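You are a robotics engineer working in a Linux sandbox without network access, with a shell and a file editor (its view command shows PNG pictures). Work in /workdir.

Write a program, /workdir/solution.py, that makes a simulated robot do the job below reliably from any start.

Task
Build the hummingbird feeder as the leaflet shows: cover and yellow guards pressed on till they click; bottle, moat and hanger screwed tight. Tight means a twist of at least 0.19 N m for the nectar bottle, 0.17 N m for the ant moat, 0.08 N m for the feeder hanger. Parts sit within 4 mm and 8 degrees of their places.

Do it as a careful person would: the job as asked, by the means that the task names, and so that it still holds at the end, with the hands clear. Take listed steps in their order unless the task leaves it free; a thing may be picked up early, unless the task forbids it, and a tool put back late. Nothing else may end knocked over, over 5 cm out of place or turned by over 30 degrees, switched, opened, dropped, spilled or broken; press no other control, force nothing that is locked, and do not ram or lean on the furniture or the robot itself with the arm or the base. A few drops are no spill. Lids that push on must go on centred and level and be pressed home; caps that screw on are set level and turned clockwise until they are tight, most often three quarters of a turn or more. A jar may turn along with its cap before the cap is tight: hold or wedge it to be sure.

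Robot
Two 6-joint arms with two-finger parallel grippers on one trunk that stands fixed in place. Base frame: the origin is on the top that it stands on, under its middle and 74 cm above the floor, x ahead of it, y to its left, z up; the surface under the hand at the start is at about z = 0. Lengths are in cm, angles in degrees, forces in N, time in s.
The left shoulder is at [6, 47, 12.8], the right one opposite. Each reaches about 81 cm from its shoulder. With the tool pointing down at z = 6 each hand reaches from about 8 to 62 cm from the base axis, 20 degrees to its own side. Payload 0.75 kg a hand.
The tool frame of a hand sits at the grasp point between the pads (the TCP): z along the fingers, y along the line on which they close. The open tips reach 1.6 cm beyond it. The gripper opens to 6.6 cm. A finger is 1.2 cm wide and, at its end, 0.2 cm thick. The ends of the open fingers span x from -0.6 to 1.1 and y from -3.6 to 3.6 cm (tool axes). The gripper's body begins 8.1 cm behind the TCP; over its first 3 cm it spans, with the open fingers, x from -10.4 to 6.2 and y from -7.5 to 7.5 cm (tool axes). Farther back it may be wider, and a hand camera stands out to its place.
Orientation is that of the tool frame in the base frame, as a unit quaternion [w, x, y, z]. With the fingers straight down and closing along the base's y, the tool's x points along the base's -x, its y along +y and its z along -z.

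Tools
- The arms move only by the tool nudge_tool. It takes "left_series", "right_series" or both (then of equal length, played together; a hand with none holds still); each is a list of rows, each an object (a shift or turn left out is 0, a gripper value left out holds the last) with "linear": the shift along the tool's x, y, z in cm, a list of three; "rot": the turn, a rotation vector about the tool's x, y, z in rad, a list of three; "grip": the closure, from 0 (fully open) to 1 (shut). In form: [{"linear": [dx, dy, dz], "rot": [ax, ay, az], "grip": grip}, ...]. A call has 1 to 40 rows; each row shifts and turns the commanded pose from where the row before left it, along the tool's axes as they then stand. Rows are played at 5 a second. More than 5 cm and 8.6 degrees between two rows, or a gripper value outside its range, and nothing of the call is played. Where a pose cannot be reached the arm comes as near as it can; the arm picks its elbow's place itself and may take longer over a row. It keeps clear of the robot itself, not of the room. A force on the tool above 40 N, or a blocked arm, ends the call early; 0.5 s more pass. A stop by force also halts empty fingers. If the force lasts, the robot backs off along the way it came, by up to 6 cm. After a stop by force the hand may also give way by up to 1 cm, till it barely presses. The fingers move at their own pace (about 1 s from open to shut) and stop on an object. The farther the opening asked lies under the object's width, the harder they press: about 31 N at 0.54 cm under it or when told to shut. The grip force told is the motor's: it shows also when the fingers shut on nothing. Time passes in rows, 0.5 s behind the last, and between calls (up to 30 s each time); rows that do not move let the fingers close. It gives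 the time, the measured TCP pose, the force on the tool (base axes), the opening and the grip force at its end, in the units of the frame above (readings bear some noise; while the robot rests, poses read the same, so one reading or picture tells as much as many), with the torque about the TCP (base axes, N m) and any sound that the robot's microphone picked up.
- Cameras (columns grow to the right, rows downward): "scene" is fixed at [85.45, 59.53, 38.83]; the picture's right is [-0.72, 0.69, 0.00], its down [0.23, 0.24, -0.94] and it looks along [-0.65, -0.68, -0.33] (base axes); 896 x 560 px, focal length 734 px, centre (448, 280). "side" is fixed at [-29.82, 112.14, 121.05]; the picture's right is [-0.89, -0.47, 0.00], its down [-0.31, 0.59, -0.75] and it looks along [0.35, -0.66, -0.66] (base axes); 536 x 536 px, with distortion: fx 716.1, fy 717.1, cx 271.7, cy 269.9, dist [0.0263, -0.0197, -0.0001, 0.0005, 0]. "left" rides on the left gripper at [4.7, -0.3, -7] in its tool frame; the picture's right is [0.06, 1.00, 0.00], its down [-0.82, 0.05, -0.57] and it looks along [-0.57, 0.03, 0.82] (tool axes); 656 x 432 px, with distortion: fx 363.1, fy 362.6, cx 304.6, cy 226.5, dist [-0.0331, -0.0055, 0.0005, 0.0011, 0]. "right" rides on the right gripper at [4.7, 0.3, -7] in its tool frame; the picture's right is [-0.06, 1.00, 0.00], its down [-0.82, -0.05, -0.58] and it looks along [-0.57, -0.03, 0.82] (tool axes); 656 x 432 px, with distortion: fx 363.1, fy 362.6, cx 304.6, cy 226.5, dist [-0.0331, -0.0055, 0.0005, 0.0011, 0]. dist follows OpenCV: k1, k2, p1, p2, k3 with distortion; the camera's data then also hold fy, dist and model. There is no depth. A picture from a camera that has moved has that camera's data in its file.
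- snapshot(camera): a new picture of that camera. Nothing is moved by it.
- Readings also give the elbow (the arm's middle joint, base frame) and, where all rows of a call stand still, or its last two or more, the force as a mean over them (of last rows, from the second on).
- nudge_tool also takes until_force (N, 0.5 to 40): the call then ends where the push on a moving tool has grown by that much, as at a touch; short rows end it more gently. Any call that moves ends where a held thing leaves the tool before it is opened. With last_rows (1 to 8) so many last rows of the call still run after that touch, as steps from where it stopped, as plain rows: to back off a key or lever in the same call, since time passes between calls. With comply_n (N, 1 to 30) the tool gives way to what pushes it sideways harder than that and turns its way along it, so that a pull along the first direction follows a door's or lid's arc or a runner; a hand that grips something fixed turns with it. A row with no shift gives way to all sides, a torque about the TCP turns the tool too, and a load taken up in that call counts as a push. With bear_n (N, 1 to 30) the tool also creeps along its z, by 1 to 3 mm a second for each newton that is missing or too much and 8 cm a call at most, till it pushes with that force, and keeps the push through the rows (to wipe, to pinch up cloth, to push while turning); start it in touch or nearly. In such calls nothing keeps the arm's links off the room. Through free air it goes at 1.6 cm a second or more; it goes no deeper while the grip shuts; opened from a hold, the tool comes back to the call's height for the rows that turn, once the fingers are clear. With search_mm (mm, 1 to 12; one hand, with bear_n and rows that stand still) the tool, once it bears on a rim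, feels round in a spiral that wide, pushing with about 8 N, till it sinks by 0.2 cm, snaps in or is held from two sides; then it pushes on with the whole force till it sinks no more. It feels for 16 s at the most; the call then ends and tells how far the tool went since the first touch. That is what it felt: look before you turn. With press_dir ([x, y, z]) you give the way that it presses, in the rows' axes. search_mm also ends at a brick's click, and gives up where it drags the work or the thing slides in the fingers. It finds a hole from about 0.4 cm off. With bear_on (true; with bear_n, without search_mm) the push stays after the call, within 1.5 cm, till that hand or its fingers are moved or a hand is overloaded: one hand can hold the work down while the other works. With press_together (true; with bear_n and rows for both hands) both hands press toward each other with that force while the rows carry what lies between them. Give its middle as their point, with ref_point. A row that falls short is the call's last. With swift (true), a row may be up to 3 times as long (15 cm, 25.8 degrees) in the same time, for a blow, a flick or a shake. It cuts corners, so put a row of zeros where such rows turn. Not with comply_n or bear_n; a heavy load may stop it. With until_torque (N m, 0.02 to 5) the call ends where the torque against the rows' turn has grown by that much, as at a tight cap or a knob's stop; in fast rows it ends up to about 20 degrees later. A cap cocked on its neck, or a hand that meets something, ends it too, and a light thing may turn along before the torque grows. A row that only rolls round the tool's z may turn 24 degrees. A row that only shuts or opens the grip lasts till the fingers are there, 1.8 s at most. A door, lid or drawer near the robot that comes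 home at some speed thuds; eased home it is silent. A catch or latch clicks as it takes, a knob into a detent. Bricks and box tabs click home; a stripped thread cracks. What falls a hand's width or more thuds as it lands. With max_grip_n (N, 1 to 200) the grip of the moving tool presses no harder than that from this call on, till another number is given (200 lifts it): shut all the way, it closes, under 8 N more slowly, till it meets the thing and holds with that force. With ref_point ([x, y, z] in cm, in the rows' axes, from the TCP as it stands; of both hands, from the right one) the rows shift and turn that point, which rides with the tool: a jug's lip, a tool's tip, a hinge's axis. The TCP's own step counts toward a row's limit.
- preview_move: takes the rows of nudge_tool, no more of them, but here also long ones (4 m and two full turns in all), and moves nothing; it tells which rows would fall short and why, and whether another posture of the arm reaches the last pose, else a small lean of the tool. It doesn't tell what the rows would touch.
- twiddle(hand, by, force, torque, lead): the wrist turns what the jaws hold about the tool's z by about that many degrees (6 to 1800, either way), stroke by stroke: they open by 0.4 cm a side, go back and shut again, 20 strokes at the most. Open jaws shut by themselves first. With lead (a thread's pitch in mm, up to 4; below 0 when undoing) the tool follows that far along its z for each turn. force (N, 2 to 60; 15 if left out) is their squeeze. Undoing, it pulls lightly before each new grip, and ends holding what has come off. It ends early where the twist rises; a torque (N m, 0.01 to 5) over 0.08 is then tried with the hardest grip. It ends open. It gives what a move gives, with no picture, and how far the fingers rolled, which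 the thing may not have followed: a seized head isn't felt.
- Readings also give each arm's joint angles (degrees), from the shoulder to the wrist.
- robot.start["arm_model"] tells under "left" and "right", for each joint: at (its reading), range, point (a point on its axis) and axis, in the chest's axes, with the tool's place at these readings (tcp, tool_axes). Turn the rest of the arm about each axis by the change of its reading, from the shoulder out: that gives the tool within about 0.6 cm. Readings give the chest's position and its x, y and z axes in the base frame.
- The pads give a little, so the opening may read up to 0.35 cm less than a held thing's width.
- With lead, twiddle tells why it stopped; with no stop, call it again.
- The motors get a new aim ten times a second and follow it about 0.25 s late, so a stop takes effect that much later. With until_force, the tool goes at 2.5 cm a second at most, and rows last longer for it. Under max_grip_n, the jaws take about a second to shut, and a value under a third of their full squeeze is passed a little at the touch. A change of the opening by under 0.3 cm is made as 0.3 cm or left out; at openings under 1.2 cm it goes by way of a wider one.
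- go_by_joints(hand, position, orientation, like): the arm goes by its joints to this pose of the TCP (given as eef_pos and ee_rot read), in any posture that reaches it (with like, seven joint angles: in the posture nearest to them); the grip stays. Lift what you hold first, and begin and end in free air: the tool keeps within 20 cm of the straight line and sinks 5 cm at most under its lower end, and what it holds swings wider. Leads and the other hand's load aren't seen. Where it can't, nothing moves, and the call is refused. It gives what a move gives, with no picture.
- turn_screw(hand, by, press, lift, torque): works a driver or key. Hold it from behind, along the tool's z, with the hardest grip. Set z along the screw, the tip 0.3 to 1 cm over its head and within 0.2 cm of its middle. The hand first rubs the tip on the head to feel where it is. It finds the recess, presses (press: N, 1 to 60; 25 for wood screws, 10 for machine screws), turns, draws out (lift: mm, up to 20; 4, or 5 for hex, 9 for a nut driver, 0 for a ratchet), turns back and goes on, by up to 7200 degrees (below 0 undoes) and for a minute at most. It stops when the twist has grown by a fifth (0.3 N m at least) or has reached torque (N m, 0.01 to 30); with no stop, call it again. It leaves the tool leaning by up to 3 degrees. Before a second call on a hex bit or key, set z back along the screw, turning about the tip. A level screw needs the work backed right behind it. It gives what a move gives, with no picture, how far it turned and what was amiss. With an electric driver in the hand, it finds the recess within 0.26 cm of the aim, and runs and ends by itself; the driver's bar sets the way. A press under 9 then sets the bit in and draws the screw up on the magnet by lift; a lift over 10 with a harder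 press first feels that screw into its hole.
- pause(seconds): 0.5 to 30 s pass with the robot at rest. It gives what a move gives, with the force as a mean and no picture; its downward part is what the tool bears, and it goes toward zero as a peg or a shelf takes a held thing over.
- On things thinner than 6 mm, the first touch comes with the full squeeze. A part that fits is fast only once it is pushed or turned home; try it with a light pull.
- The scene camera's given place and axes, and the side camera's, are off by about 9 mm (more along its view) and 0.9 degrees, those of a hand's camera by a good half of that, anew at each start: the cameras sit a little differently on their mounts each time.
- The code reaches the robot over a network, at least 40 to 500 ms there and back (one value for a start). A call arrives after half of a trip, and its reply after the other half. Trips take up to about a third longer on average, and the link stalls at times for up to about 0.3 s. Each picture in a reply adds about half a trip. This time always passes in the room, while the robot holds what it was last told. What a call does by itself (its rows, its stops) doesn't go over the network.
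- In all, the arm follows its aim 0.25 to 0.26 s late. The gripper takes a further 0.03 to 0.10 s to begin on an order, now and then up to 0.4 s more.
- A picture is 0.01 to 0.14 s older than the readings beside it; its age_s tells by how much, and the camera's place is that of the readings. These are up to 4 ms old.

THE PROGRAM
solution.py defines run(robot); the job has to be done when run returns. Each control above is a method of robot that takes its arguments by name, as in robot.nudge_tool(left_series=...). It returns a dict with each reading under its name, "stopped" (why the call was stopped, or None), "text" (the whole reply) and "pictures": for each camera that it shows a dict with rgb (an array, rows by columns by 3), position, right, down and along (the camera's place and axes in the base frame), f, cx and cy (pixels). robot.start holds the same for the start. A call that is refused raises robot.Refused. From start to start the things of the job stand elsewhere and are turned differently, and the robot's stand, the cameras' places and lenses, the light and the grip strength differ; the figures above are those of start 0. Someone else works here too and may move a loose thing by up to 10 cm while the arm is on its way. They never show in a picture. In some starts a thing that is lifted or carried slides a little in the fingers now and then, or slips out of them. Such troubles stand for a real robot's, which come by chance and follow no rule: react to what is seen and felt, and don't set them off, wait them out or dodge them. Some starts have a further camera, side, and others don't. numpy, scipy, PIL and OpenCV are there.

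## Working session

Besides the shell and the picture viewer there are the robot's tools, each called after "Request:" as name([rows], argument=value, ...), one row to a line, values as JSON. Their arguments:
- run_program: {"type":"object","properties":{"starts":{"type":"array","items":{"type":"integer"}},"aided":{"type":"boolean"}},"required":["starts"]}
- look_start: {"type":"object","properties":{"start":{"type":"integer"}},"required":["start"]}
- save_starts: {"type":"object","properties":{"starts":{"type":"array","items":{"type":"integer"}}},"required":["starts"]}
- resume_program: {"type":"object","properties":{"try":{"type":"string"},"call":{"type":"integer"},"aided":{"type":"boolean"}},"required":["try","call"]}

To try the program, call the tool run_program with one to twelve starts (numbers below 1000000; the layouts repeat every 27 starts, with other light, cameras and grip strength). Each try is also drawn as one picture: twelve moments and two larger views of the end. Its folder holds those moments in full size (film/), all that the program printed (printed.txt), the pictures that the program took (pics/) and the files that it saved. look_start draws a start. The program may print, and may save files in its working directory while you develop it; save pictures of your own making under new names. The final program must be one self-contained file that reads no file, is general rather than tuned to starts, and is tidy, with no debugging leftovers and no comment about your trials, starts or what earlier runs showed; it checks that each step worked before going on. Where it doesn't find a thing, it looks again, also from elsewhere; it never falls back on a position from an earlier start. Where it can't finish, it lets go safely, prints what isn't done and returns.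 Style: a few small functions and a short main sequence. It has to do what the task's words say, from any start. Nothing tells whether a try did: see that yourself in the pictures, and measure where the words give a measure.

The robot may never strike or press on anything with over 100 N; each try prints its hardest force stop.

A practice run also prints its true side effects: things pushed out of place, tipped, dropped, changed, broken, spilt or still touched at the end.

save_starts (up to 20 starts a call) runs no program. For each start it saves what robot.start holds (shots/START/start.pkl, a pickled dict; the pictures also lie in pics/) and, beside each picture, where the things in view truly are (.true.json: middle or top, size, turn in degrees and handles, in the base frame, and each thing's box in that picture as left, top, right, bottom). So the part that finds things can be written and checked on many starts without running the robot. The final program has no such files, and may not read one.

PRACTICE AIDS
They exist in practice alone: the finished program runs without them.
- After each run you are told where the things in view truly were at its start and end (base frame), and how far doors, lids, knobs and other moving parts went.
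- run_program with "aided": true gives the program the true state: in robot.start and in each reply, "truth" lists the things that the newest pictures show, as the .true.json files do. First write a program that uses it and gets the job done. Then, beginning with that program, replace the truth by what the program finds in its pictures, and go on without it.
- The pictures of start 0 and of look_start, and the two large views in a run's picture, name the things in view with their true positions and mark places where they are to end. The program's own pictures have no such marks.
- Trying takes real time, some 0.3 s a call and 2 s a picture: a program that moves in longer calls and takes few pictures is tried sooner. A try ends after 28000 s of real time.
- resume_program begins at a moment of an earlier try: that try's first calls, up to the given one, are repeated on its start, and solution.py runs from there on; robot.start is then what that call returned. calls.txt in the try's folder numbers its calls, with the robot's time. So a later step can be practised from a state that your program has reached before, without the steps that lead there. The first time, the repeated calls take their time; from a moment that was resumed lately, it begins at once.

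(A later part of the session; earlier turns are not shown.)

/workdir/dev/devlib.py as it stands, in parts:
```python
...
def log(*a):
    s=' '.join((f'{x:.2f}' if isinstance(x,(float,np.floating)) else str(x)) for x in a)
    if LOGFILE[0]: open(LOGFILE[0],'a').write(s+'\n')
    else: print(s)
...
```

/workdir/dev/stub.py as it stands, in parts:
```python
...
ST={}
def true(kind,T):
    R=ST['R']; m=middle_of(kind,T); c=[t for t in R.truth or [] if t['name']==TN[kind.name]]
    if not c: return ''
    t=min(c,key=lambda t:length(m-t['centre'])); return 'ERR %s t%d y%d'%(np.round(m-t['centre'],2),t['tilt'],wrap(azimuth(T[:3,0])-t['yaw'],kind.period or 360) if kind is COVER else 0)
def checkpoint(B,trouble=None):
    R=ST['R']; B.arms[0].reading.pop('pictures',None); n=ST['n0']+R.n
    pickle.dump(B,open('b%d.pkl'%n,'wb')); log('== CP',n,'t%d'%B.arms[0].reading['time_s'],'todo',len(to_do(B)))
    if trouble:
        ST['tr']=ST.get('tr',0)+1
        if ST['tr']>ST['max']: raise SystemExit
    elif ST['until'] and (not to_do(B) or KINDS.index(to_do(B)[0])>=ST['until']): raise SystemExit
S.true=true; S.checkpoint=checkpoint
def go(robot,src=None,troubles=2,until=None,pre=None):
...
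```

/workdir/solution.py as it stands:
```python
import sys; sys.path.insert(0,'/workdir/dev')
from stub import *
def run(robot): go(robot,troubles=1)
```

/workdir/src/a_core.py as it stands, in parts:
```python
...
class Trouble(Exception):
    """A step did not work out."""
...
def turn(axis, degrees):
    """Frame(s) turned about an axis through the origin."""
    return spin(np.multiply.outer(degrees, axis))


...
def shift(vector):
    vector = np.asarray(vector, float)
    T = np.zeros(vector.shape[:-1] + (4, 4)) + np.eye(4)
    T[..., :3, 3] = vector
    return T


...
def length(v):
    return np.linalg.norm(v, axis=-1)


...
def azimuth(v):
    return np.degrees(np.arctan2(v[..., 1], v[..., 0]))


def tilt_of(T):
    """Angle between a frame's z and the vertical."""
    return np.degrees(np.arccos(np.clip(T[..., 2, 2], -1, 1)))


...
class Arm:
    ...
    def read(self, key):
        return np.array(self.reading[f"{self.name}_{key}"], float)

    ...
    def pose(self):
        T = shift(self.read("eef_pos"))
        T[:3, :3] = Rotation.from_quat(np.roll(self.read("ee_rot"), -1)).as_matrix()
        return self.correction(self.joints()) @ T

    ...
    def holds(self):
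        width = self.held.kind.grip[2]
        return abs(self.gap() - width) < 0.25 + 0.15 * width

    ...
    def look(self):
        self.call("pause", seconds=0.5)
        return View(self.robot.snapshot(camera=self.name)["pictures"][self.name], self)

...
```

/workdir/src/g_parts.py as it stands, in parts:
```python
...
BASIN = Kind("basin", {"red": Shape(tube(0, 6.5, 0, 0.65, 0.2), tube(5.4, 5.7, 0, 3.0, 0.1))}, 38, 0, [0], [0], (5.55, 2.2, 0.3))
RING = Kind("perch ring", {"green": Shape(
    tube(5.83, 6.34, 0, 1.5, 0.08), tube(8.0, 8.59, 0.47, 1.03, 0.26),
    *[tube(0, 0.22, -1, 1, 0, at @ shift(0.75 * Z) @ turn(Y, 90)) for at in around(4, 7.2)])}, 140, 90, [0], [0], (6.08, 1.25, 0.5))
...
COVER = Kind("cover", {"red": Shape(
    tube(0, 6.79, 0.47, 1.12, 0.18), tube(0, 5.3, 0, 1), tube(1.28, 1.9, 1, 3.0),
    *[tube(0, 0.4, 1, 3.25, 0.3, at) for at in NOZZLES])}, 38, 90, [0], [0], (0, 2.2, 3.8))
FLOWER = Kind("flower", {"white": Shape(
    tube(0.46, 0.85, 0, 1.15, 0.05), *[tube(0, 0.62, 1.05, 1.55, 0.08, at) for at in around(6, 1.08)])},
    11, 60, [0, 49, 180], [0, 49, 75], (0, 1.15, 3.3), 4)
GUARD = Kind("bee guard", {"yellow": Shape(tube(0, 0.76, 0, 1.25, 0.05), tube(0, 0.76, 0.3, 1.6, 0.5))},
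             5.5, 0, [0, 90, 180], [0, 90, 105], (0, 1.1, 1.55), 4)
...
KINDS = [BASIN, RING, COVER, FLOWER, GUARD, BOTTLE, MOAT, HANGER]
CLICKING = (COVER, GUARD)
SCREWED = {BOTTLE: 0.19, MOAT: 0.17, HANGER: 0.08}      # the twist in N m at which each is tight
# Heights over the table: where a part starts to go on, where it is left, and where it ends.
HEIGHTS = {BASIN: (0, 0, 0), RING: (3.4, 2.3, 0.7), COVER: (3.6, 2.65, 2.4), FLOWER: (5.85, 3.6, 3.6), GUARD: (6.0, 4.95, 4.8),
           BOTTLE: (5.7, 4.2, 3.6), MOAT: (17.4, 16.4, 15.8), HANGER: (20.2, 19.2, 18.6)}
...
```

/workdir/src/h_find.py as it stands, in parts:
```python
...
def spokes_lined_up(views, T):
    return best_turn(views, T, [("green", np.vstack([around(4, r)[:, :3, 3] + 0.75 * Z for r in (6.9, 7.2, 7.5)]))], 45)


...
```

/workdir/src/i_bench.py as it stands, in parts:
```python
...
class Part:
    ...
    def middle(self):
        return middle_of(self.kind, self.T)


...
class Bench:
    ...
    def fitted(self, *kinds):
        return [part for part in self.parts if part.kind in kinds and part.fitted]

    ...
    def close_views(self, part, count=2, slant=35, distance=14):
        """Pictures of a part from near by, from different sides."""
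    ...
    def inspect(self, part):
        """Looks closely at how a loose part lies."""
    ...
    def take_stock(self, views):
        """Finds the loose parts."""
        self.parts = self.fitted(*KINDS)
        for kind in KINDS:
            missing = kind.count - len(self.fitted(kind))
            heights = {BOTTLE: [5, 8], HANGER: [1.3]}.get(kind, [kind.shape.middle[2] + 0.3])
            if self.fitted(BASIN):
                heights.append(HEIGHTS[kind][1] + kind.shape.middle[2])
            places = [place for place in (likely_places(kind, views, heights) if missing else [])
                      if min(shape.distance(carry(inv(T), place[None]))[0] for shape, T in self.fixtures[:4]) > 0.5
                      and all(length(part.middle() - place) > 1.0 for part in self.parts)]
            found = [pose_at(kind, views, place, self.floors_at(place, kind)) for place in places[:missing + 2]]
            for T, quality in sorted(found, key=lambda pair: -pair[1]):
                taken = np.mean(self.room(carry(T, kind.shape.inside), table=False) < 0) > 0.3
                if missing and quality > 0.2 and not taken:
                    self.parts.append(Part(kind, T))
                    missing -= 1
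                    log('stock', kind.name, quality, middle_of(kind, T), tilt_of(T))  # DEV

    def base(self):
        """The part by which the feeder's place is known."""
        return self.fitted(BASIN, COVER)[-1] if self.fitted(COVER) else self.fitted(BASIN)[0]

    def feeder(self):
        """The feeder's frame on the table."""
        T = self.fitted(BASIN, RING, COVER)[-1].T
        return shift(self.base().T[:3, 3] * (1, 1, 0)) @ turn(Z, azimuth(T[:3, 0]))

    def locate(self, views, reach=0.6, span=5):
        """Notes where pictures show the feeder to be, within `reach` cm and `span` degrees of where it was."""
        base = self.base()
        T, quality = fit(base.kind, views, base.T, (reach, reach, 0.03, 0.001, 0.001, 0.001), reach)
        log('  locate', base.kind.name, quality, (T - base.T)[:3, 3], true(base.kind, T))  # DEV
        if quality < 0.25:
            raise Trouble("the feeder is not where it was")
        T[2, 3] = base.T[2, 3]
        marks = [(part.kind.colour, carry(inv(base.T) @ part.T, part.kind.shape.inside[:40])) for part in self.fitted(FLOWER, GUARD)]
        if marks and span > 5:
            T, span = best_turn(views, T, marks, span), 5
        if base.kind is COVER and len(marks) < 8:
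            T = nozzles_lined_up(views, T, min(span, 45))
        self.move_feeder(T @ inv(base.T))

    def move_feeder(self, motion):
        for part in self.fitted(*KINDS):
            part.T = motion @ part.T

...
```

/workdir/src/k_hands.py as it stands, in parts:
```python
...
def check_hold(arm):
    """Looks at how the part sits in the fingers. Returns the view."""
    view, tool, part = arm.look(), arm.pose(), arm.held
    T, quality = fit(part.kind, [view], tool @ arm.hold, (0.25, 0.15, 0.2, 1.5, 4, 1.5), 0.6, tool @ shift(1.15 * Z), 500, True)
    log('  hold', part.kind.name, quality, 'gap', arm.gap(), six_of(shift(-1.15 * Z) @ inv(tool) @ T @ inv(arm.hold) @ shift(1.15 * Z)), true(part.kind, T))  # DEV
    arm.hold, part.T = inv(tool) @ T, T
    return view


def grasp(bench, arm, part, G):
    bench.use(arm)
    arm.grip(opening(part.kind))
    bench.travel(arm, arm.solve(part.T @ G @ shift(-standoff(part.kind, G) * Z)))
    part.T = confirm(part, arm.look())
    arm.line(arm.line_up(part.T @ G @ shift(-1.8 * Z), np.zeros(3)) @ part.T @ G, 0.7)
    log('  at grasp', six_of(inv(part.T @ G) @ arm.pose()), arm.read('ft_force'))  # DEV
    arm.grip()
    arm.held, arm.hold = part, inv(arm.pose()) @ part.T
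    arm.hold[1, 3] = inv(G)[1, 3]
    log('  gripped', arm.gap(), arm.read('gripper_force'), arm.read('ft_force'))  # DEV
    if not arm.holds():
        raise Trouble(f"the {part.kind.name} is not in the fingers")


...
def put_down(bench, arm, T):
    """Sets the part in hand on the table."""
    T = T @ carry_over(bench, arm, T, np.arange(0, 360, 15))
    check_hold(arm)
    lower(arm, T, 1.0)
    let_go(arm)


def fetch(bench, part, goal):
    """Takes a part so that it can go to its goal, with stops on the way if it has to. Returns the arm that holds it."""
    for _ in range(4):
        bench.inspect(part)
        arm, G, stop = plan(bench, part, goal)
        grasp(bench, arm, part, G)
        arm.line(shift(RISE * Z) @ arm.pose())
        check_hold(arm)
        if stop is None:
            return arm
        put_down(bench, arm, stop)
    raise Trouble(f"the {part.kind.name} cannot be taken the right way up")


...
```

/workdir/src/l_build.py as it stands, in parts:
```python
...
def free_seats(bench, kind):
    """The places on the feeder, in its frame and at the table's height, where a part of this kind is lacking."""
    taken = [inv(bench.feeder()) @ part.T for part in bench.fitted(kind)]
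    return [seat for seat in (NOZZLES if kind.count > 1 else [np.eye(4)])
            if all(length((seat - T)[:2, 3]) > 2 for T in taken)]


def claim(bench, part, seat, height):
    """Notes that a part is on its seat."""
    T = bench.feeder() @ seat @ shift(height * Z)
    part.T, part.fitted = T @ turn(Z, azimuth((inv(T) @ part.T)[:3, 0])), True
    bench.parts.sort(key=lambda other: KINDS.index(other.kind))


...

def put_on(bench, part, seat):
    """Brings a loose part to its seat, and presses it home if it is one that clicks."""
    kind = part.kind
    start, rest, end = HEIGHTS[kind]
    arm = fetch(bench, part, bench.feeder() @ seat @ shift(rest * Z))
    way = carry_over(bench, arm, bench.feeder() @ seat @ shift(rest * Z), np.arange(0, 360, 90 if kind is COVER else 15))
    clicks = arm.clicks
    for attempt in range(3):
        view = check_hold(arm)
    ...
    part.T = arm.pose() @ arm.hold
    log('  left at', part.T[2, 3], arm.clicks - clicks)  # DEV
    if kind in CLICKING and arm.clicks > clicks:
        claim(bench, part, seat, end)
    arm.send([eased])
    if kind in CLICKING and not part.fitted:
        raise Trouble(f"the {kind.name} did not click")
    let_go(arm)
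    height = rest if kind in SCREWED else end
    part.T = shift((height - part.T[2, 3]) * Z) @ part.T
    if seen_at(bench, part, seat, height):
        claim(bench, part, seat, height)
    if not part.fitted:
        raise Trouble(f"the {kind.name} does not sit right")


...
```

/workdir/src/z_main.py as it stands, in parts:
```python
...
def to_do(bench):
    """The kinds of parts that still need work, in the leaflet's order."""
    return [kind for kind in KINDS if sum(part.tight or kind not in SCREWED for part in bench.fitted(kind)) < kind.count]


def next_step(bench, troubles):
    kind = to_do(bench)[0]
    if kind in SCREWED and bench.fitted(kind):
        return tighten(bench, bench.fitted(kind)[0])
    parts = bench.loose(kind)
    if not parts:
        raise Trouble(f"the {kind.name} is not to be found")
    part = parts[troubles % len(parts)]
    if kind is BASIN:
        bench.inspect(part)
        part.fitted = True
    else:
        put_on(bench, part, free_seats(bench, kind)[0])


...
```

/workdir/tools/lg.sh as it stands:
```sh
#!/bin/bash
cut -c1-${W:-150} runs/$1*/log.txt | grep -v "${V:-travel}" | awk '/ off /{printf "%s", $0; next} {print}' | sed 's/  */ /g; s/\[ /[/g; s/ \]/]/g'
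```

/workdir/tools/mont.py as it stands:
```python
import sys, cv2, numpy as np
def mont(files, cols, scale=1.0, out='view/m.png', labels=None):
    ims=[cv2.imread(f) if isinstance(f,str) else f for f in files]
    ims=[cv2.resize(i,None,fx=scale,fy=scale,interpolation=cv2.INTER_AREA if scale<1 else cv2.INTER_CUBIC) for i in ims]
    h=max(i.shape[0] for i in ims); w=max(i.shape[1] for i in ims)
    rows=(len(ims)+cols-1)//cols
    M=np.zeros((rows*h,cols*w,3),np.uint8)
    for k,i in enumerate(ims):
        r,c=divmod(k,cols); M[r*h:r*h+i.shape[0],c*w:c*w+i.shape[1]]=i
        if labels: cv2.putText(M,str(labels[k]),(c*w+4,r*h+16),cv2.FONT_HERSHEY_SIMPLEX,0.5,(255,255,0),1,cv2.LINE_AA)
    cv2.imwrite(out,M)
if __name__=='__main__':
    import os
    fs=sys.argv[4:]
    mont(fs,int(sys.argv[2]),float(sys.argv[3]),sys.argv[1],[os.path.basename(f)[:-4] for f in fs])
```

Request:
run_program(starts=[28], aided=true)

```text
start 28: the program ran to its end; ended at 251 s after 213 calls; force stops 0; side effects: none; picture: runs/022_start28/film.png
truly, at the start (base frame, cm): feeder basin middle [27.2, -13.3, 1.5], turned -91.0 degrees; perch ring middle [28.1, -33.2, 0.8], turned -89.0 degrees; plastic flower middle [18.9, 20.7, 0.8], turned -163.0 degrees; plastic flower middle [30.5, 14.3, 1.5], turned -90.0 degrees; plastic flower middle [26.6, 22.9, 1.5], turned 32.0 degrees; plastic flower middle [37.9, -6.9, 0.8], turned 76.0 degrees; feeder cover middle [44.5, -24.0, 1.6], turned -90.0 degrees; bee guard middle [9.7, -1.9, 0.8], turned -109.0 degrees; bee guard middle [28.6, -3.5, 0.8], turned -95.0 degrees; bee guard middle [11.8, -11.7, 0.8], turned 131.0 degrees; bee guard middle [34.6, 13.3, 0.8], turned -152.0 degrees; nectar bottle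 middle [20.9, 33.3, 2.7], turned 42.0 degrees; ant moat middle [41.5, 11.7, 2.7], turned -91.0 degrees; feeder hanger middle [47.6, 21.6, 1.1], turned 160.0 degrees; flower board middle [27.0, 11.0, 0.8], turned -90.0 degrees; bottle board middle [41.5, 10.5, 1.2], turned -91.0 degrees
truly, at the end (base frame, cm): feeder basin middle [27.3, -14.2, 1.5], turned -93.0 degrees; perch ring middle [27.3, -14.1, 1.5], turned -43.0 degrees; plastic flower middle [18.9, 20.7, 0.8], turned -163.0 degrees; plastic flower middle [30.5, 14.3, 1.5], turned -90.0 degrees; plastic flower middle [26.6, 22.9, 1.5], turned 32.0 degrees; plastic flower middle [37.9, -6.9, 0.8], turned 76.0 degrees; feeder cover middle [44.5, -24.0, 1.6], turned -90.0 degrees; bee guard middle [9.7, -1.9, 0.8], turned -109.0 degrees; bee guard middle [28.6, -3.5, 0.8], turned -95.0 degrees; bee guard middle [11.8, -11.7, 0.8], turned 131.0 degrees; bee guard middle [34.6, 13.3, 0.8], turned -152.0 degrees; nectar bottle middle [20.9, 33.3, 2.7], turned 42.0 degrees; ant moat middle [41.5, 11.7, 2.7], turned -91.0 degrees; feeder hanger middle [47.6, 21.6, 1.1], turned 160.0 degrees; flower board middle [27.0, 11.0, 0.8], turned -90.0 degrees; bottle board middle [41.5, 10.5, 1.2], turned -91.0 degrees
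Trouble: the feeder is not where it was.
Trouble: the perch ring is not to be found.
halted
```

```bash
cd /workdir; V="travel\|stock\|calib\|^ *\[" tools/lg.sh 022; ls runs/022_start28/pics | tail -n +1 | awk 'NR%2==0' | tr '\n' ' ' | cut -c 330-600
```

```text
== CP 81 t87 todo 8
inspect basin 0.74 moved [-0. 0.05 -0.01] tilt 0.00 at [27.82 -13. 1.51] ERR [0.62 0.3 0.01] t0 y0
== CP 87 t115 todo 7
inspect perch ring 0.82 moved [0. 0.02 -0.] tilt 0.00 at [28.88 -32.98 0.79] ERR [0.78 0.22 -0.01] t0 y0
plan perch ring right pitch 0 cost 0.22 stop None
 confirm perch ring 1.03 [0.04 -0.02 0.05 -0. 0. -0.99] ERR [0.81 0.19 0.03] t0 y0
 off [0.06 -0.14 -0.13] off [0.05 -0.13 -0.05] off [-0.04 -0.06 -0.01] at grasp [-0.1 0.05 0.03 -0.04 -0.05 -0.3] [0.4 0.4 0.5]
 gripped 0.42 32.7 [-0.8 0.4 4.4]
 hold perch ring 1.64 gap 0.42 [0. -0.07 -0.02 -0.08 -0.04 0.35] ERR [0.73 0.21 0.07] t0 y0
 hold perch ring 1.81 gap 0.42 [-0.02 0.17 -0.01 -0.88 0.38 -0.3] ERR [0.61 0.23 -0.02] t0 y0
 locate basin 0.33 [0.01 -0.04 -0.] ERR [0.63 0.26 0.] t0 y0
 goal ERR [0.63 0.26 0.01] t0 y0
 off [0.02 -0.04 -0.08] lower 0.73 [-0.03 0.06 0.81] 1.50
 lower 0.37 [-0.02 0.01 0.4] 0.50
 lower 0.00 [0.04 0.09 0.04] -0.40
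 left at 2.34 0
 locate basin 0.14 [0.03 -0.2 0.] ERR [0.56 0.96 0.01] t0 y0
TROUBLE the feeder is not where it was
== CP 122 t152 todo 7
 locate basin 0.48 [0.16 0.02 0.03] ERR [0.72 0.29 0.03] t0 y0
TROUBLE the perch ring is not to be found
== CP 213 t251 todo 7
t.png 080_right.png 083_right.png 087_right.png 090_right.png 094_right.png 099_right.png 102_right.png 106_right.png 109_right.png 114_right.png 123_right.png 128_right.png 139_right.png 142_right.png 149_left.png 152_left.png 156_left.png 159_left.png 162_left.png 166_
```

```bash
cd /workdir; rm -f view/m.png; python3 tools/mont.py view/m.png 3 0.6 runs/022_start28/pics/{114,123,128,139,142}_right.png runs/022_start28/film/$(ls runs/022_start28/film | sed -n 7p); ls -l --time-style=full-iso runs/022_start28/*.pkl | cut -c30-; grep -A12 "^--- 11[3-6] " runs/022_start28/calls_full.txt | grep "^---\|right_eef_pos\|right_ft\|right_finger" | cut -c1-120
```

```text
2 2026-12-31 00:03:41.741803280 +0000 runs/022_start28/b122.pkl
6 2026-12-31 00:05:21.607364896 +0000 runs/022_start28/b213.pkl
8 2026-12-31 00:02:38.167131578 +0000 runs/022_start28/b81.pkl
1 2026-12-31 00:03:00.085481511 +0000 runs/022_start28/b87.pkl
--- 113 nudge_tool {'right_series': [{'linear': [-0.0056919162153441505, 0.09200582926751366, 0.06766778373076221], 'rot
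right_eef_pos: [27.4, -8.06, 4.69]
right_ft_force: [-0.6, 0.2, -0.4]
--- 114 nudge_tool {'right_series': [{'linear': [3.552713678800501e-15, 0.0, 0.0], 'rot': [9.224644142971612e-20, -2.722
right_eef_pos: [27.4, -8.07, 4.67]
--- 115 nudge_tool {'right_series': [{'grip': 0.696969696969697}]}
right_eef_pos: [27.42, -8.1, 4.61]
--- 116 nudge_tool {'right_series': [{'linear': [-0.023710097832061905, 0.41655291065862343, -2.388277973709795], 'rot':
right_eef_pos: [27.37, -8.08, 8.96]
right_ft_force: [1.1, 0.4, -2.2]
```

View /workdir/view/m.png

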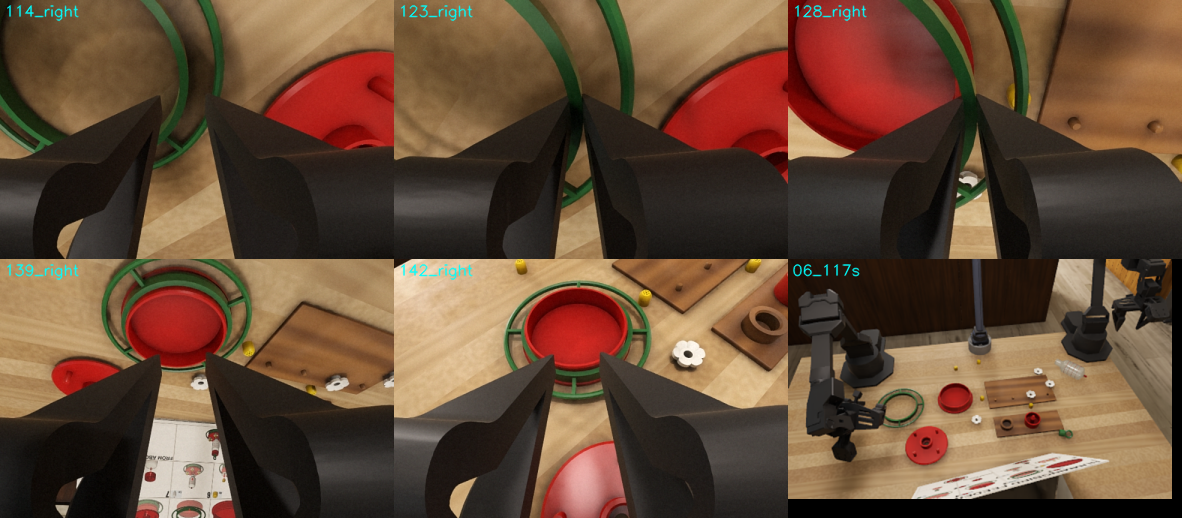

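```bash
cd /workdir; python3 - <<'EOF'
def sub(p,a,b):
    s=open(p).read(); assert a in s,(p,a); open(p,'w').write(s.replace(a,b))
sub('src/g_parts.py',"RING: (3.4, 2.3, 0.7)","RING: (3.5, 2.5, 0.7)")
p='src/i_bench.py'
sub(p,"and all(length(part.middle() - place) > 1.0 for part in self.parts)]","and all(length(part.middle() - place) > 1.5 for part in self.parts if part.kind.colour == kind.colour)]")
sub(p,"return self.fitted(BASIN, COVER)[-1] if self.fitted(COVER) else self.fitted(BASIN)[0]","return self.fitted(BASIN, RING, COVER)[-1]")
sub(p,'''        T = self.fitted(BASIN, RING, COVER)[-1].T
        return shift(self.base().T[:3, 3] * (1, 1, 0)) @ turn(Z, azimuth(T[:3, 0]))''','''        T = self.base().T
        return shift(T[:3, 3] * (1, 1, 0)) @ turn(Z, azimuth(T[:3, 0]))''')
sub(p,'''        self.move_feeder(T @ inv(base.T))
''','''        if base.kind is RING:
            T = spokes_lined_up(views, T)
        self.move_feeder(T @ inv(base.T))
''')
p='src/k_hands.py'
sub(p,'''        bench.inspect(part)
        arm, G''','''        arm, G''')
sub(p,'''        put_down(bench, arm, stop)
    raise''','''        put_down(bench, arm, stop)
        bench.inspect(part)
    raise''')
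p='src/l_build.py'; s=open(p).read()
old=s[s.index("def claim("):s.index("def put_on(")]
new='''def resting_height(kind):
    """How high a part sits once it is put on, and before it is screwed down."""
    return HEIGHTS[kind][1 if kind in SCREWED else 2]


def sits(bench, T, seat, height):
    """Whether a part at pose T is level on a seat, at this height."""
    off = (inv(bench.feeder() @ seat @ shift(height * Z)) @ T)[:3, 3]
    return length(off[:2]) < 0.35 and abs(off[2]) < 0.35 and tilt_of(T) < 7


def claim(bench, part, seat, height):
    """Notes that a part is on its seat."""
    T = bench.feeder() @ seat @ shift(height * Z)
    part.T, part.fitted = T @ turn(Z, azimuth((inv(T) @ part.T)[:3, 0])), True
    bench.parts.sort(key=lambda other: KINDS.index(other.kind))


def seen_at(bench, part, seat, height):
    """Whether a close look shows a part on its seat. Notes where the feeder is meanwhile."""
    kind = part.kind
    views = bench.close_views(part, slant=65 if kind in SCREWED else 48)
    T, quality = fit(kind, views, part.T, (1, 1, 1, 10, 10, 10), 1.2 if kind.shape.radius > 6 else 0.6)
    log('SEEN', kind.name, quality, (inv(bench.feeder() @ seat @ shift(height * Z)) @ T)[:3, 3], tilt_of(T), true(kind, T))  # DEV
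    if kind in (COVER, FLOWER, GUARD):
        bench.locate(views, 1.0)
    elif quality > 0.25 and abs(T[2, 3] - height) < 0.35 and tilt_of(T) < 7:
        bench.move_feeder(shift((T - bench.feeder())[:3, 3] * (1, 1, 0)))
    if not part.fitted:
        part.T = spokes_lined_up(views, T) if kind is RING else T
    return quality > 0.25 and sits(bench, T, seat, height)


'''
s=s.replace(old,new).replace("    height = rest if kind in SCREWED else end\n","    height = resting_height(kind)\n"); open(p,'w').write(s)
sub('src/z_main.py','''    if kind is BASIN:
        bench.inspect(part)
        part.fitted = True
    else:
        put_on(bench, part, free_seats(bench, kind)[0])
''','''    bench.inspect(part)
    if kind is BASIN:
        part.fitted = True
        return
    seat = min(free_seats(bench, kind), key=lambda seat: length((bench.feeder() @ seat - part.T)[:3, 3]))
    if kind not in CLICKING and sits(bench, part.T, seat, resting_height(kind)):
        claim(bench, part, seat, resting_height(kind))
    else:
        put_on(bench, part, seat)
''')
sub('dev/stub.py',"'todo',len(to_do(B)))","'todo',len(to_do(B)),time.strftime('%H:%M'))")
EOF
sed -i "s/go(robot,troubles=1)/go(robot,'022:87',troubles=1)/" solution.py
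```

```text
(no output)
```

Request:
resume_program(try="022_start28", call=87, aided=true)

```text
start 28: the program ran to its end; ended at 388 s after 243 calls; force stops 0; side effects: feeder flower1 is still touched; picture: runs/023_start28/film.png
truly, at the start (base frame, cm): feeder basin middle [27.2, -13.3, 1.5], turned -91.0 degrees; perch ring middle [28.1, -33.2, 0.8], turned -89.0 degrees; plastic flower middle [18.9, 20.7, 0.8], turned -163.0 degrees; plastic flower middle [30.5, 14.3, 1.5], turned -90.0 degrees; plastic flower middle [26.6, 22.9, 1.5], turned 32.0 degrees; plastic flower middle [37.9, -6.9, 0.8], turned 76.0 degrees; feeder cover middle [44.5, -24.0, 1.6], turned -90.0 degrees; bee guard middle [9.7, -1.9, 0.8], turned -109.0 degrees; bee guard middle [28.6, -3.5, 0.8], turned -95.0 degrees; bee guard middle [11.8, -11.7, 0.8], turned 131.0 degrees; bee guard middle [34.6, 13.3, 0.8], turned -152.0 degrees; nectar bottle middle [20.9, 33.3, 2.7], turned 42.0 degrees; ant moat middle [41.5, 11.7, 2.7], turned -91.0 degrees; feeder hanger middle [47.6, 21.6, 1.1], turned 160.0 degrees; flower board middle [27.0, 11.0, 0.8], turned -90.0 degrees; bottle board middle [41.5, 10.5, 1.2], turned -91.0 degrees
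truly, at the end (base frame, cm): feeder basin middle [27.1, -12.6, 1.5], turned -90.0 degrees; perch ring middle [27.1, -12.7, 1.5], turned -39.0 degrees; plastic flower middle [18.9, 20.7, 0.8], turned -163.0 degrees; plastic flower middle [26.5, -7.8, 8.0], turned -98.0 degrees; plastic flower middle [15.2, 4.1, 0.8], turned -31.0 degrees; plastic flower middle [37.9, -6.9, 0.8], turned 76.0 degrees; feeder cover middle [27.1, -12.6, 4.0], turned -37.0 degrees; bee guard middle [9.7, -1.9, 0.8], turned -109.0 degrees; bee guard middle [28.6, -3.5, 0.8], turned -95.0 degrees; bee guard middle [11.8, -11.7, 0.8], turned 131.0 degrees; bee guard middle [34.6, 13.3, 0.8], turned -152.0 degrees; nectar bottle middle [20.9, 33.3, 2.7], turned 42.0 degrees; ant moat middle [41.5, 11.7, 2.7], turned -91.0 degrees; feeder hanger middle [47.6, 21.6, 1.1], turned 160.0 degrees; flower board middle [26.9, 11.1, 0.8], turned -90.0 degrees; bottle board middle [41.5, 10.5, 1.2], turned -91.0 degrees
Trouble: the left arm cannot go straight there.
Trouble: the left arm cannot go straight there.
halted
```

```bash
cd /workdir; W=130 V="travel\|stock\|calib\|^ *\[\| off \|lower [01]\.[1-9]\|lower [12]\|at grasp\|gripped\|confirm\|goal" tools/lg.sh 023
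```

```text
inspect perch ring 0.84 moved [0.01 0.03 -0.] tilt 0.00 at [28.88 -32.98 0.79] ERR [0.78 0.22 -0.01] t0 y0
plan perch ring right pitch 0 cost 0.08 stop None
 hold perch ring 1.70 gap 0.42 [0.09 -0.05 -0.04 -0.29 -0.35 0.59] ERR [0.83 0.22 0.08] t0 y0
 hold perch ring 1.77 gap 0.42 [-0.2 0.11 -0.01 -0.52 0.25 2.06] ERR [0.55 0.18 -0.02] t0 y0
 locate basin 0.32 [0.01 -0.05 -0.] ERR [0.63 0.25 0.01] t0 y0
 lower 0.00 [0.05 0.06 0.01] 0.50
 left at 2.51 0
SEEN perch ring 0.42 [0.09 0.11 0.09] 0.80 ERR [0.61 0.27 0.04] t0 y0
== CP 122 t153 todo 6 00:11
inspect cover 0.73 moved [0.05 -0.01 -0.01] tilt 0.00 at [45.22 -23.64 1.61] ERR [0.72 0.36 0.01] t0 y0
plan cover right pitch 0 cost 0.01 stop None
 hold cover 0.86 gap 3.69 [0.12 0.09 0.05 -0.31 -1.54 0.08] ERR [0.61 0.37 -0.07] t0 y0
 hold cover 1.09 gap 3.69 [-0.1 0.01 0.01 -0.25 -0.05 0.36] ERR [0.61 0.06 -0.13] t1 y0
 lower 0.00 [0.04 -0. 0.01] -0.50
 bear 3.01 5.88
 bear 8.13 5.82
 bear 14.02 5.80
 bear 17.87 5.79
 bear 21.10 5.68
 left at 2.24 1
SEEN cover 0.82 [-0.04 0.02 -0.02] 0.41 ERR [0.58 0.27 0.] t0 y0
 locate cover 0.81 [-0.04 -0.01 -0.01] ERR [0.57 0.26 0.01] t0 y0
== CP 159 t194 todo 5 00:12
plan flower left pitch -15 cost 0.35 stop None
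 locate cover 0.52 [0.02 0.02 -0.] ERR [0.59 0.28 0.02] t0 y0
 locate cover 0.55 [-0.04 0.07 -0.01] ERR [0.65 0.25 0.01] t0 y0
TROUBLE the left arm cannot go straight there
== CP 189 t228 todo 5 00:13
 lower 0.00 [-0.02 -0.03 0.04] 1.90
 locate cover 0.82 [-0.01 -0. -0.01] ERR [0.65 0.21 0.01] t0 y0
plan flower left pitch -15 cost 0.29 stop None
 locate cover 0.59 [0.02 0.01 0.01] ERR [0.67 0.22 0.04] t0 y0
 locate cover 0.72 [-0.07 0.22 0.] ERR [0.61 0.24 0.03] t0 y0
 locate cover 0.59 [-0.06 0.28 0.01] ERR [0.64 0.22 0.03] t0 y0
TROUBLE the left arm cannot go straight there
== CP 330 t387 todo 5 00:16
```

```bash
cd /workdir; W=130 V="stock\|calib" tools/lg.sh 023 | awk '/CP 159/{f=1} f' | sed -n '4,32p'; W=130 V="stock\|calib" tools/lg.sh 023 | tail -22
```

```text
 travel left [-68.19 32.28 85.01 20.12 105.44 27.7] 1 0
inspect flower 0.82 moved [0.08 -0.01 0.] tilt 0.00 at [27. 23.14 1.49] ERR [0.4 0.24 -0.01] t0 y0
plan flower left pitch -15 cost 0.35 stop None
 travel left [-58.04 -5.39 128.8 13.85 51.27 -73.4] 1 0
 confirm flower 0.76 [-0.02 -0.03 0.01 0. 0. 0.4] ERR [0.37 0.27 -0.] t0 y0
 off [-0.02 0.12 -0.13] off [-0. 0.06 -0.03] at grasp [0.06 -0.08 -0.08 0.34 -0.16 -0.03] [0.4 -0.5 0.7]
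 gripped 3.28 33.0 [-0.4 -0.8 4.]
 hold flower 1.05 gap 3.28 [-0.03 -0.03 -0.06 -0.13 -4.03 0.37] ERR [0.39 0.26 0.06] t0 y0
 travel left [-69.12 43.9 48.59 -0.28 77.37 -19.06] 1 0
 hold flower 1.19 gap 3.28 [-0.03 0.13 0.02 0.13 -4.25 0.78] ERR [0.68 0.25 0.06] t4 y0
 locate cover 0.52 [0.02 0.02 -0.] ERR [0.59 0.28 0.02] t0 y0
 goal ERR [0.59 0.28 0.02] t0 y0
 off [0.07 -0.11 0.] off [-0.03 -0.08 -0.05] lower 1.80 [0.1 -0.03 1.98] 0.30
 lower 1.35 [0.13 -0.12 1.54] 0.80
 lower 0.90 [0.1 -0.1 0.93] 2.20
 lower 0.45 [0.13 -0.21 0.86] 8.20
 hold flower 1.03 gap 3.28 [-0.03 -0.06 -0.04 -0.01 -5.67 -0.48] ERR [0.7 0.16 0.13] t8 y0
 locate cover 0.55 [-0.04 0.07 -0.01] ERR [0.65 0.25 0.01] t0 y0
 goal ERR [0.65 0.25 0.02] t0 y0
TROUBLE the left arm cannot go straight there
== CP 189 t228 todo 5 00:13
 hold flower 0.66 gap 3.28 [-0.06 0.04 0.18 -0.13 -0.74 0.13] ERR [0.76 0.04 -0.13] t8 y0
 travel left [-76.06 21.77 92.94 -3.73 65.26 -18.23] 1 0
 hold flower 0.87 gap 3.28 [-0.04 0.01 0.19 -0.5 2.07 0.46] ERR [0.71 -0.01 -0.28] t14 y0
 off [-0.11 0.04 -0.13] off [-0.05 0.05 -0.04] lower 0.50 [-0.01 -0.09 0.52] 1.80
 lower 0.00 [-0.02 -0.03 0.04] 1.90
 travel left [-1.57 -33.96 118.39 -3.59 96.16 0.2] 1 0
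 travel right [0.59 -34.1 118.63 3.39 98.28 1.34] 1 0
 travel left [-16.39 -11.22 114.28 -3.31 105.47 24.81] 1 0
 confirm flower 0.84 [0.01 0.01 0.01 0. -0. -0.34] ERR [0.47 0.23 -0.01] t0 y0
 off [-0.13 0.09 -0.18] off [-0.13 0.1 -0.14] off [-0.1 0.04 -0.05] off [-0.04 0.02 0.04] at grasp [0.06 0.03 -0.09 -0.17 -0.44 -0.21] [0.7 0.1 0.9]
 gripped 3.28 32.8 [-0.5 -0.3 3.4]
 hold flower 1.10 gap 3.28 [0.08 0.04 -0.04 -0.05 -3.4 -0.59] ERR [0.42 0.23 0.1] t0 y0
 travel left [-68.38 42.41 51.51 -2.9 74.97 -2.37] 1 0
 hold flower 1.10 gap 3.28 [-0.07 0.02 -0.01 -0.34 -5.72 0.12] ERR [0.63 0.16 0.12] t3 y0
 locate cover 0.59 [0.02 0.01 0.01] ERR [0.67 0.22 0.04] t0 y0
 goal ERR [0.67 0.22 0.02] t0 y0
 off [0.11 -0.02 0.01] off [-0.05 0.17 -0.] off [0.04 -0.09 0.03] lower 1.80 [0.04 -0.09 2.] 0.50
 lower 1.35 [0.02 -0.01 1.24] -0.20
 lower 0.90 [0.02 -0.05 0.98] 2.40
 lower 0.45 [0.04 -0.12 0.97] 8.70
 hold flower 1.00 gap 3.28 [-0.01 0.03 0.1 0.09 -2.78 -0.16] ERR [0.68 0.17 -0.08] t9 y0
 locate cover 0.72 [-0.07 0.22 0.] ERR [0.61 0.24 0.03] t0 y0
 goal ERR [0.61 0.24 0.02] t0 y0
 off [-0.05 -0.06 -0.04] lower 1.80 [0.08 -0.1 1.95] 2.30
 lower 1.35 [0.04 0.05 1.66] -0.90
 hold flower 0.78 gap 3.28 [0.05 -0.01 -0.14 0.47 -6.13 -0.84] ERR [0.62 0.11 0.09] t12 y0
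 locate cover 0.59 [-0.06 0.28 0.01] ERR [0.64 0.22 0.03] t0 y0
 goal ERR [0.64 0.22 0.02] t0 y0
TROUBLE the left arm cannot go straight there
== CP 330 t387 todo 5 00:16
```

```bash
cd /workdir; python3 - <<'EOF'
def sub(p,a,b):
    s=open(p).read(); assert a in s,(p,a); open(p,'w').write(s.replace(a,b))
p='src/k_hands.py'
sub(p,"    arm.hold, part.T = inv(tool) @ T, T\n","    dump('hold', arm, view)  # DEV\n    part.T = tool @ arm.hold\n")
sub(p,"    if not arm.holds():\n        raise Trouble(f\"the {part.kind.name} is not in the fingers\")","    if not arm.holds():\n        raise Trouble(f\"the {part.kind.name} is not in the fingers\")\n    dump('grip', arm, arm.look())  # DEV")
sub('dev/stub.py',"S.true=true;","""def dump(tag,arm,view):
    import copy
    R=ST['R']; v=copy.copy(view); v.__dict__={k:x for k,x in view.__dict__.items() if k not in('colours','clear')}; v.known_edges={}
    a=copy.copy(arm); a.reading={k:x for k,x in arm.reading.items() if k not in('pictures','truth')}; v.arm=a
    os.makedirs('d',exist_ok=True); pickle.dump(dict(tag=tag,view=v,kind=arm.held.kind,hold=arm.hold,tool=arm.pose(),truth=R.truth),open('d/%04d_%s.pkl'%(ST['n0']+R.n,tag),'wb'))
S.dump=dump; S.true=true;""")
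EOF
sed -i "s/go(robot,'022:87',troubles=1)/go(robot,'023:159',troubles=1)/" solution.py
cat > tools/sum.sh <<'EOF'
#!/bin/bash
# short log of a run
W=${W:-120} V="travel\|stock\|calib\|^ *\[\| off \|lower [01]\.[1-9]\|lower [12]\|at grasp\|gripped\|confirm\|goal\|bear\|locate${X:+\|$X}" tools/lg.sh $1
EOF
chmod +x tools/sum.sh
```

```text
(no output)
```

Request:
resume_program(try="023_start28", call=159, aided=true)

```text
start 28: the program ran to its end; ended at 937 s after 599 calls; force stops 0; side effects: feeder moat is still touched; picture: runs/024_start28/film.png
truly, at the start (base frame, cm): feeder basin middle [27.2, -13.3, 1.5], turned -91.0 degrees; perch ring middle [28.1, -33.2, 0.8], turned -89.0 degrees; plastic flower middle [18.9, 20.7, 0.8], turned -163.0 degrees; plastic flower middle [30.5, 14.3, 1.5], turned -90.0 degrees; plastic flower middle [26.6, 22.9, 1.5], turned 32.0 degrees; plastic flower middle [37.9, -6.9, 0.8], turned 76.0 degrees; feeder cover middle [44.5, -24.0, 1.6], turned -90.0 degrees; bee guard middle [9.7, -1.9, 0.8], turned -109.0 degrees; bee guard middle [28.6, -3.5, 0.8], turned -95.0 degrees; bee guard middle [11.8, -11.7, 0.8], turned 131.0 degrees; bee guard middle [34.6, 13.3, 0.8], turned -152.0 degrees; nectar bottle middle [20.9, 33.3, 2.7], turned 42.0 degrees; ant moat middle [41.5, 11.7, 2.7], turned -91.0 degrees; feeder hanger middle [47.6, 21.6, 1.1], turned 160.0 degrees; flower board middle [27.0, 11.0, 0.8], turned -90.0 degrees; bottle board middle [41.5, 10.5, 1.2], turned -91.0 degrees
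truly, at the end (base frame, cm): feeder basin middle [26.8, -12.3, 1.5], turned -86.0 degrees; perch ring middle [26.8, -12.4, 1.5], turned -34.0 degrees; plastic flower middle [21.9, -13.4, 4.4], turned 180.0 degrees; plastic flower middle [27.8, -17.2, 4.4], turned -65.0 degrees; plastic flower middle [25.8, -7.5, 4.4], turned -3.0 degrees; plastic flower middle [31.6, -11.3, 4.4], turned 87.0 degrees; feeder cover middle [26.8, -12.3, 4.0], turned -33.0 degrees; bee guard middle [25.7, -7.5, 5.6], turned -117.0 degrees; bee guard middle [31.7, -11.3, 5.6], turned -109.0 degrees; bee guard middle [21.9, -13.4, 5.6], turned 120.0 degrees; bee guard middle [27.8, -17.2, 5.6], turned 148.0 degrees; nectar bottle middle [26.8, -12.3, 10.3], turned 128.0 degrees; ant moat middle [26.2, -13.5, 21.7], turned -89.0 degrees; feeder hanger middle [47.6, 21.6, 1.1], turned 160.0 degrees; flower board middle [27.0, 11.1, 0.8], turned -90.0 degrees; bottle board middle [41.5, 10.5, 1.2], turned -91.0 degrees
Trouble: the nectar bottle does not go on.
Trouble: the ant moat does not go on.
halted
```

```bash
cd /workdir; X="inspect\|hold\|CP" tools/sum.sh 024
```

```text
plan flower left pitch -15 cost 0.35 stop None
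 lower 0.00 [-0.02 -0.11 0.06] 4.00
 left at 3.65 0
plan flower left pitch -30 cost 2.11 stop None
 lower 0.00 [-0.07 -0.12 0.21] 1.00
 left at 3.64 0
plan flower right pitch 0 cost 0.02 stop None
 lower 0.00 [0.06 0.03 0.09] 0.20
 left at 3.62 0
plan flower right pitch -30 cost 1.35 stop None
 lower 0.00 [0.05 -0.05 0.1] 1.30
 left at 3.52 0
plan bee guard right pitch 0 cost 0.03 stop None
 lower 0.00 [0.11 0.04 0.09] 1.40
 left at 4.84 1
SEEN bee guard 0.85 [0.23 -0.12 0.13] 8.82 ERR [0.64 0.26 0.12] t0 y0
plan bee guard right pitch 0 cost 0.06 stop None
 lower 0.00 [-0.02 0.01 0.05] 0.90
 left at 4.82 1
SEEN bee guard 0.90 [0.07 0.14 0.18] 3.58 ERR [0.55 0.25 0.18] t0 y0
plan bee guard right pitch 0 cost 0.43 stop None
 lower 0.00 [0.08 -0.07 0.09] 2.00
 left at 4.83 1
SEEN bee guard 0.88 [-0.14 -0.07 0.12] 2.26 ERR [0.63 0.22 0.12] t0 y0
plan bee guard left pitch -30 cost 3.23 stop None
 lower 0.00 [-0.02 -0.12 0.24] 1.10
 left at 4.86 1
SEEN bee guard 0.85 [-0.03 -0.02 0.13] 0.80 ERR [0.63 0.24 0.13] t0 y0
plan nectar bottle left pitch -45 cost 2.83 stop None
TROUBLE the nectar bottle does not go on
 lower 0.00 [0.01 -0.08 0.16] 1.80
plan nectar bottle left pitch -45 cost 3.00 stop None
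 lower 0.00 [-0.07 -0.07 0.07] 1.30
 left at 4.23 0
SEEN nectar bottle 0.50 [-0.07 -0.24 0.05] 0.50 ERR [0.55 0.05 0.05] t0 y0
steady [-89.22 49.19 62.19 52.14 72.58 120.82] 52.00 2.10 2.81
 twiddled [0.23 -0. -0.82] 6.60
SEEN nectar bottle 0.40 [0.04 -0.45 0.09] 3.63 ERR [0.52 -0.19 0.07] t0 y0
plan ant moat right pitch -30 cost 1.84 stop None
 lower 0.00 [0.16 0.17 0.64] 6.40
 lower 0.00 [0.18 0.32 0.6] 8.30
 lower 0.00 [0.16 0.27 0.61] 8.50
TROUBLE the ant moat does not go on
```

```bash
cd /workdir; W=135 V="stock\|calib\|travel\| off \|bear\|at grasp\|gripped\|goal" tools/lg.sh 024 | awk '/plan nectar/{f=1} f' | cut -c1-125
```

```text
plan nectar bottle left pitch -45 cost 2.83 stop None
 confirm nectar bottle 1.09 [-0.11 0.02 -0.03 -0.25 1.08 0.11] ERR [0.29 0.13 0.04] t90 y0
 hold nectar bottle 1.47 gap 5.25 [-0.05 -0.09 0.03 0.53 -0.6 0.17] ERR [0.3 0.18 0.03] t90 y0
 hold nectar bottle 1.64 gap 5.25 [0.01 0.06 -0.01 0.65 -1.98 0.14] ERR [0.64 0.27 0.04] t1 y0
 lower 1.00 [-0.07 -0.08 1.1] -0.20
 lower 0.50 [0.07 -0.15 0.91] 2.90
 hold nectar bottle 1.69 gap 5.25 [0.02 0.08 0.06 0.05 -1.13 0.95] ERR [0.68 0.18 0.05] t1 y0
 lower 1.00 [-0.01 -0.03 1.08] 0.70
 lower 0.50 [0.08 -0.12 0.82] 1.10
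 hold nectar bottle 1.61 gap 5.25 [-0.03 0.04 0.07 0.35 -1.38 0.48] ERR [0.63 0.21 -0.] t1 y0
 lower 1.00 [0.03 -0.09 1.18] 0.90
 lower 0.50 [0.08 -0.29 1.09] 3.40
TROUBLE the nectar bottle does not go on
== CP 539 t621 todo 3 00:31
 hold nectar bottle 1.78 gap 5.25 [-0.04 -0.02 0.07 -0.09 -2.02 -0.9] ERR [0.59 0.14 0.04] t1 y0
 hold nectar bottle 1.34 gap 5.25 [-0.07 -0.09 0.05 0.23 -1.15 0.74] ERR [0.59 0.15 0.03] t89 y0
 lower 0.50 [0.02 -0.01 0.48] 1.40
 lower 0.00 [0.01 -0.08 0.16] 1.80
 locate cover 0.52 [-0.02 0.03 -0.02] ERR [0.59 0.2 0.01] t0 y0
inspect nectar bottle 0.63 moved [0.03 0. -0.08] tilt 90.63 at [13.73 -7.65 2.63] ERR [0.53 0.15 -0.07] t90 y0
plan nectar bottle left pitch -45 cost 3.00 stop None
 confirm nectar bottle 1.06 [0.01 -0.12 -0.14 -0.29 0.11 -0.05] ERR [0.48 -0.01 -0.08] t90 y0
 hold nectar bottle 1.36 gap 5.25 [-0.04 0.02 -0.14 -0.27 -1.23 -0.29] ERR [0.6 0.15 0.08] t90 y0
 hold nectar bottle 1.60 gap 5.23 [-0. 0.11 -0.07 -0.33 -1.78 -0.04] ERR [0.7 0.17 0.06] t1 y0
 lower 1.00 [-0.03 -0.09 1.01] -0.20
 lower 0.50 [-0.06 -0.1 0.61] 0.10
 lower 0.00 [-0.07 -0.07 0.07] 1.30
 left at 4.23 0
SEEN nectar bottle 0.50 [-0.07 -0.24 0.05] 0.50 ERR [0.55 0.05 0.05] t0 y0
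== CP 683 t786 todo 3 00:34
 locate cover 0.41 [0.16 0.12 -0.02] ERR [0.66 0.18 0.] t0 y0
steady [-89.22 49.19 62.19 52.14 72.58 120.82] 52.00 2.10 2.81
 [533 go_by_joints] | the left forearm leant on something, up to 5 N
 confirm nectar bottle 0.38 [-0.09 0.03 -0. 0. -0. 0.04] ERR [0.62 0.28 -0.] t0 y0
 [546 twiddle] the twist at the wrist rose to the torque asked for | fingers rolled: 711.0 | strokes: 7 | stopped: the twist 
 twiddled [0.23 -0. -0.82] 6.60
SEEN nectar bottle 0.40 [0.04 -0.45 0.09] 3.63 ERR [0.52 -0.19 0.07] t0 y0
== CP 716 t888 todo 2 00:40
inspect ant moat 0.82 moved [-0.02 -0.03 0.] tilt 0.00 at [41.96 11.95 2.72] ERR [0.46 0.25 0.02] t0 y0
plan ant moat right pitch -30 cost 1.84 stop None
 confirm ant moat 0.99 [0.04 0.11 -0. 0. 0. 0.04] ERR [0.49 0.36 0.01] t0 y0
 hold ant moat 1.59 gap 5.02 [-0.05 0.21 0.23 -1.26 6.1 1.07] ERR [0.56 0.57 -0.14] t0 y0
 hold ant moat 1.50 gap 5.02 [0.08 0.07 -0.34 1.13 6.64 -0.85] ERR [0.64 0.02 0.27] t0 y0
 lower 0.50 [0.07 0. 0.62] 1.90
 lower 0.00 [0.16 0.17 0.64] 6.40
 hold ant moat 1.42 gap 5.02 [-0.02 0.09 -0.26 0.76 6.02 -0.57] ERR [0.67 0.13 0.17] t0 y0
 lower 0.50 [0.06 0.12 0.61] 2.90
 lower 0.00 [0.18 0.32 0.6] 8.30
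 hold ant moat 1.59 gap 5.02 [-0.08 0.18 0.1 0.01 0.84 -0.06] ERR [0.77 0.33 -0.08] t0 y0
 lower 0.50 [0.05 0.08 0.62] 3.00
 lower 0.00 [0.16 0.27 0.61] 8.50
TROUBLE the ant moat does not go on
== CP 758 t936 todo 2 00:41
```

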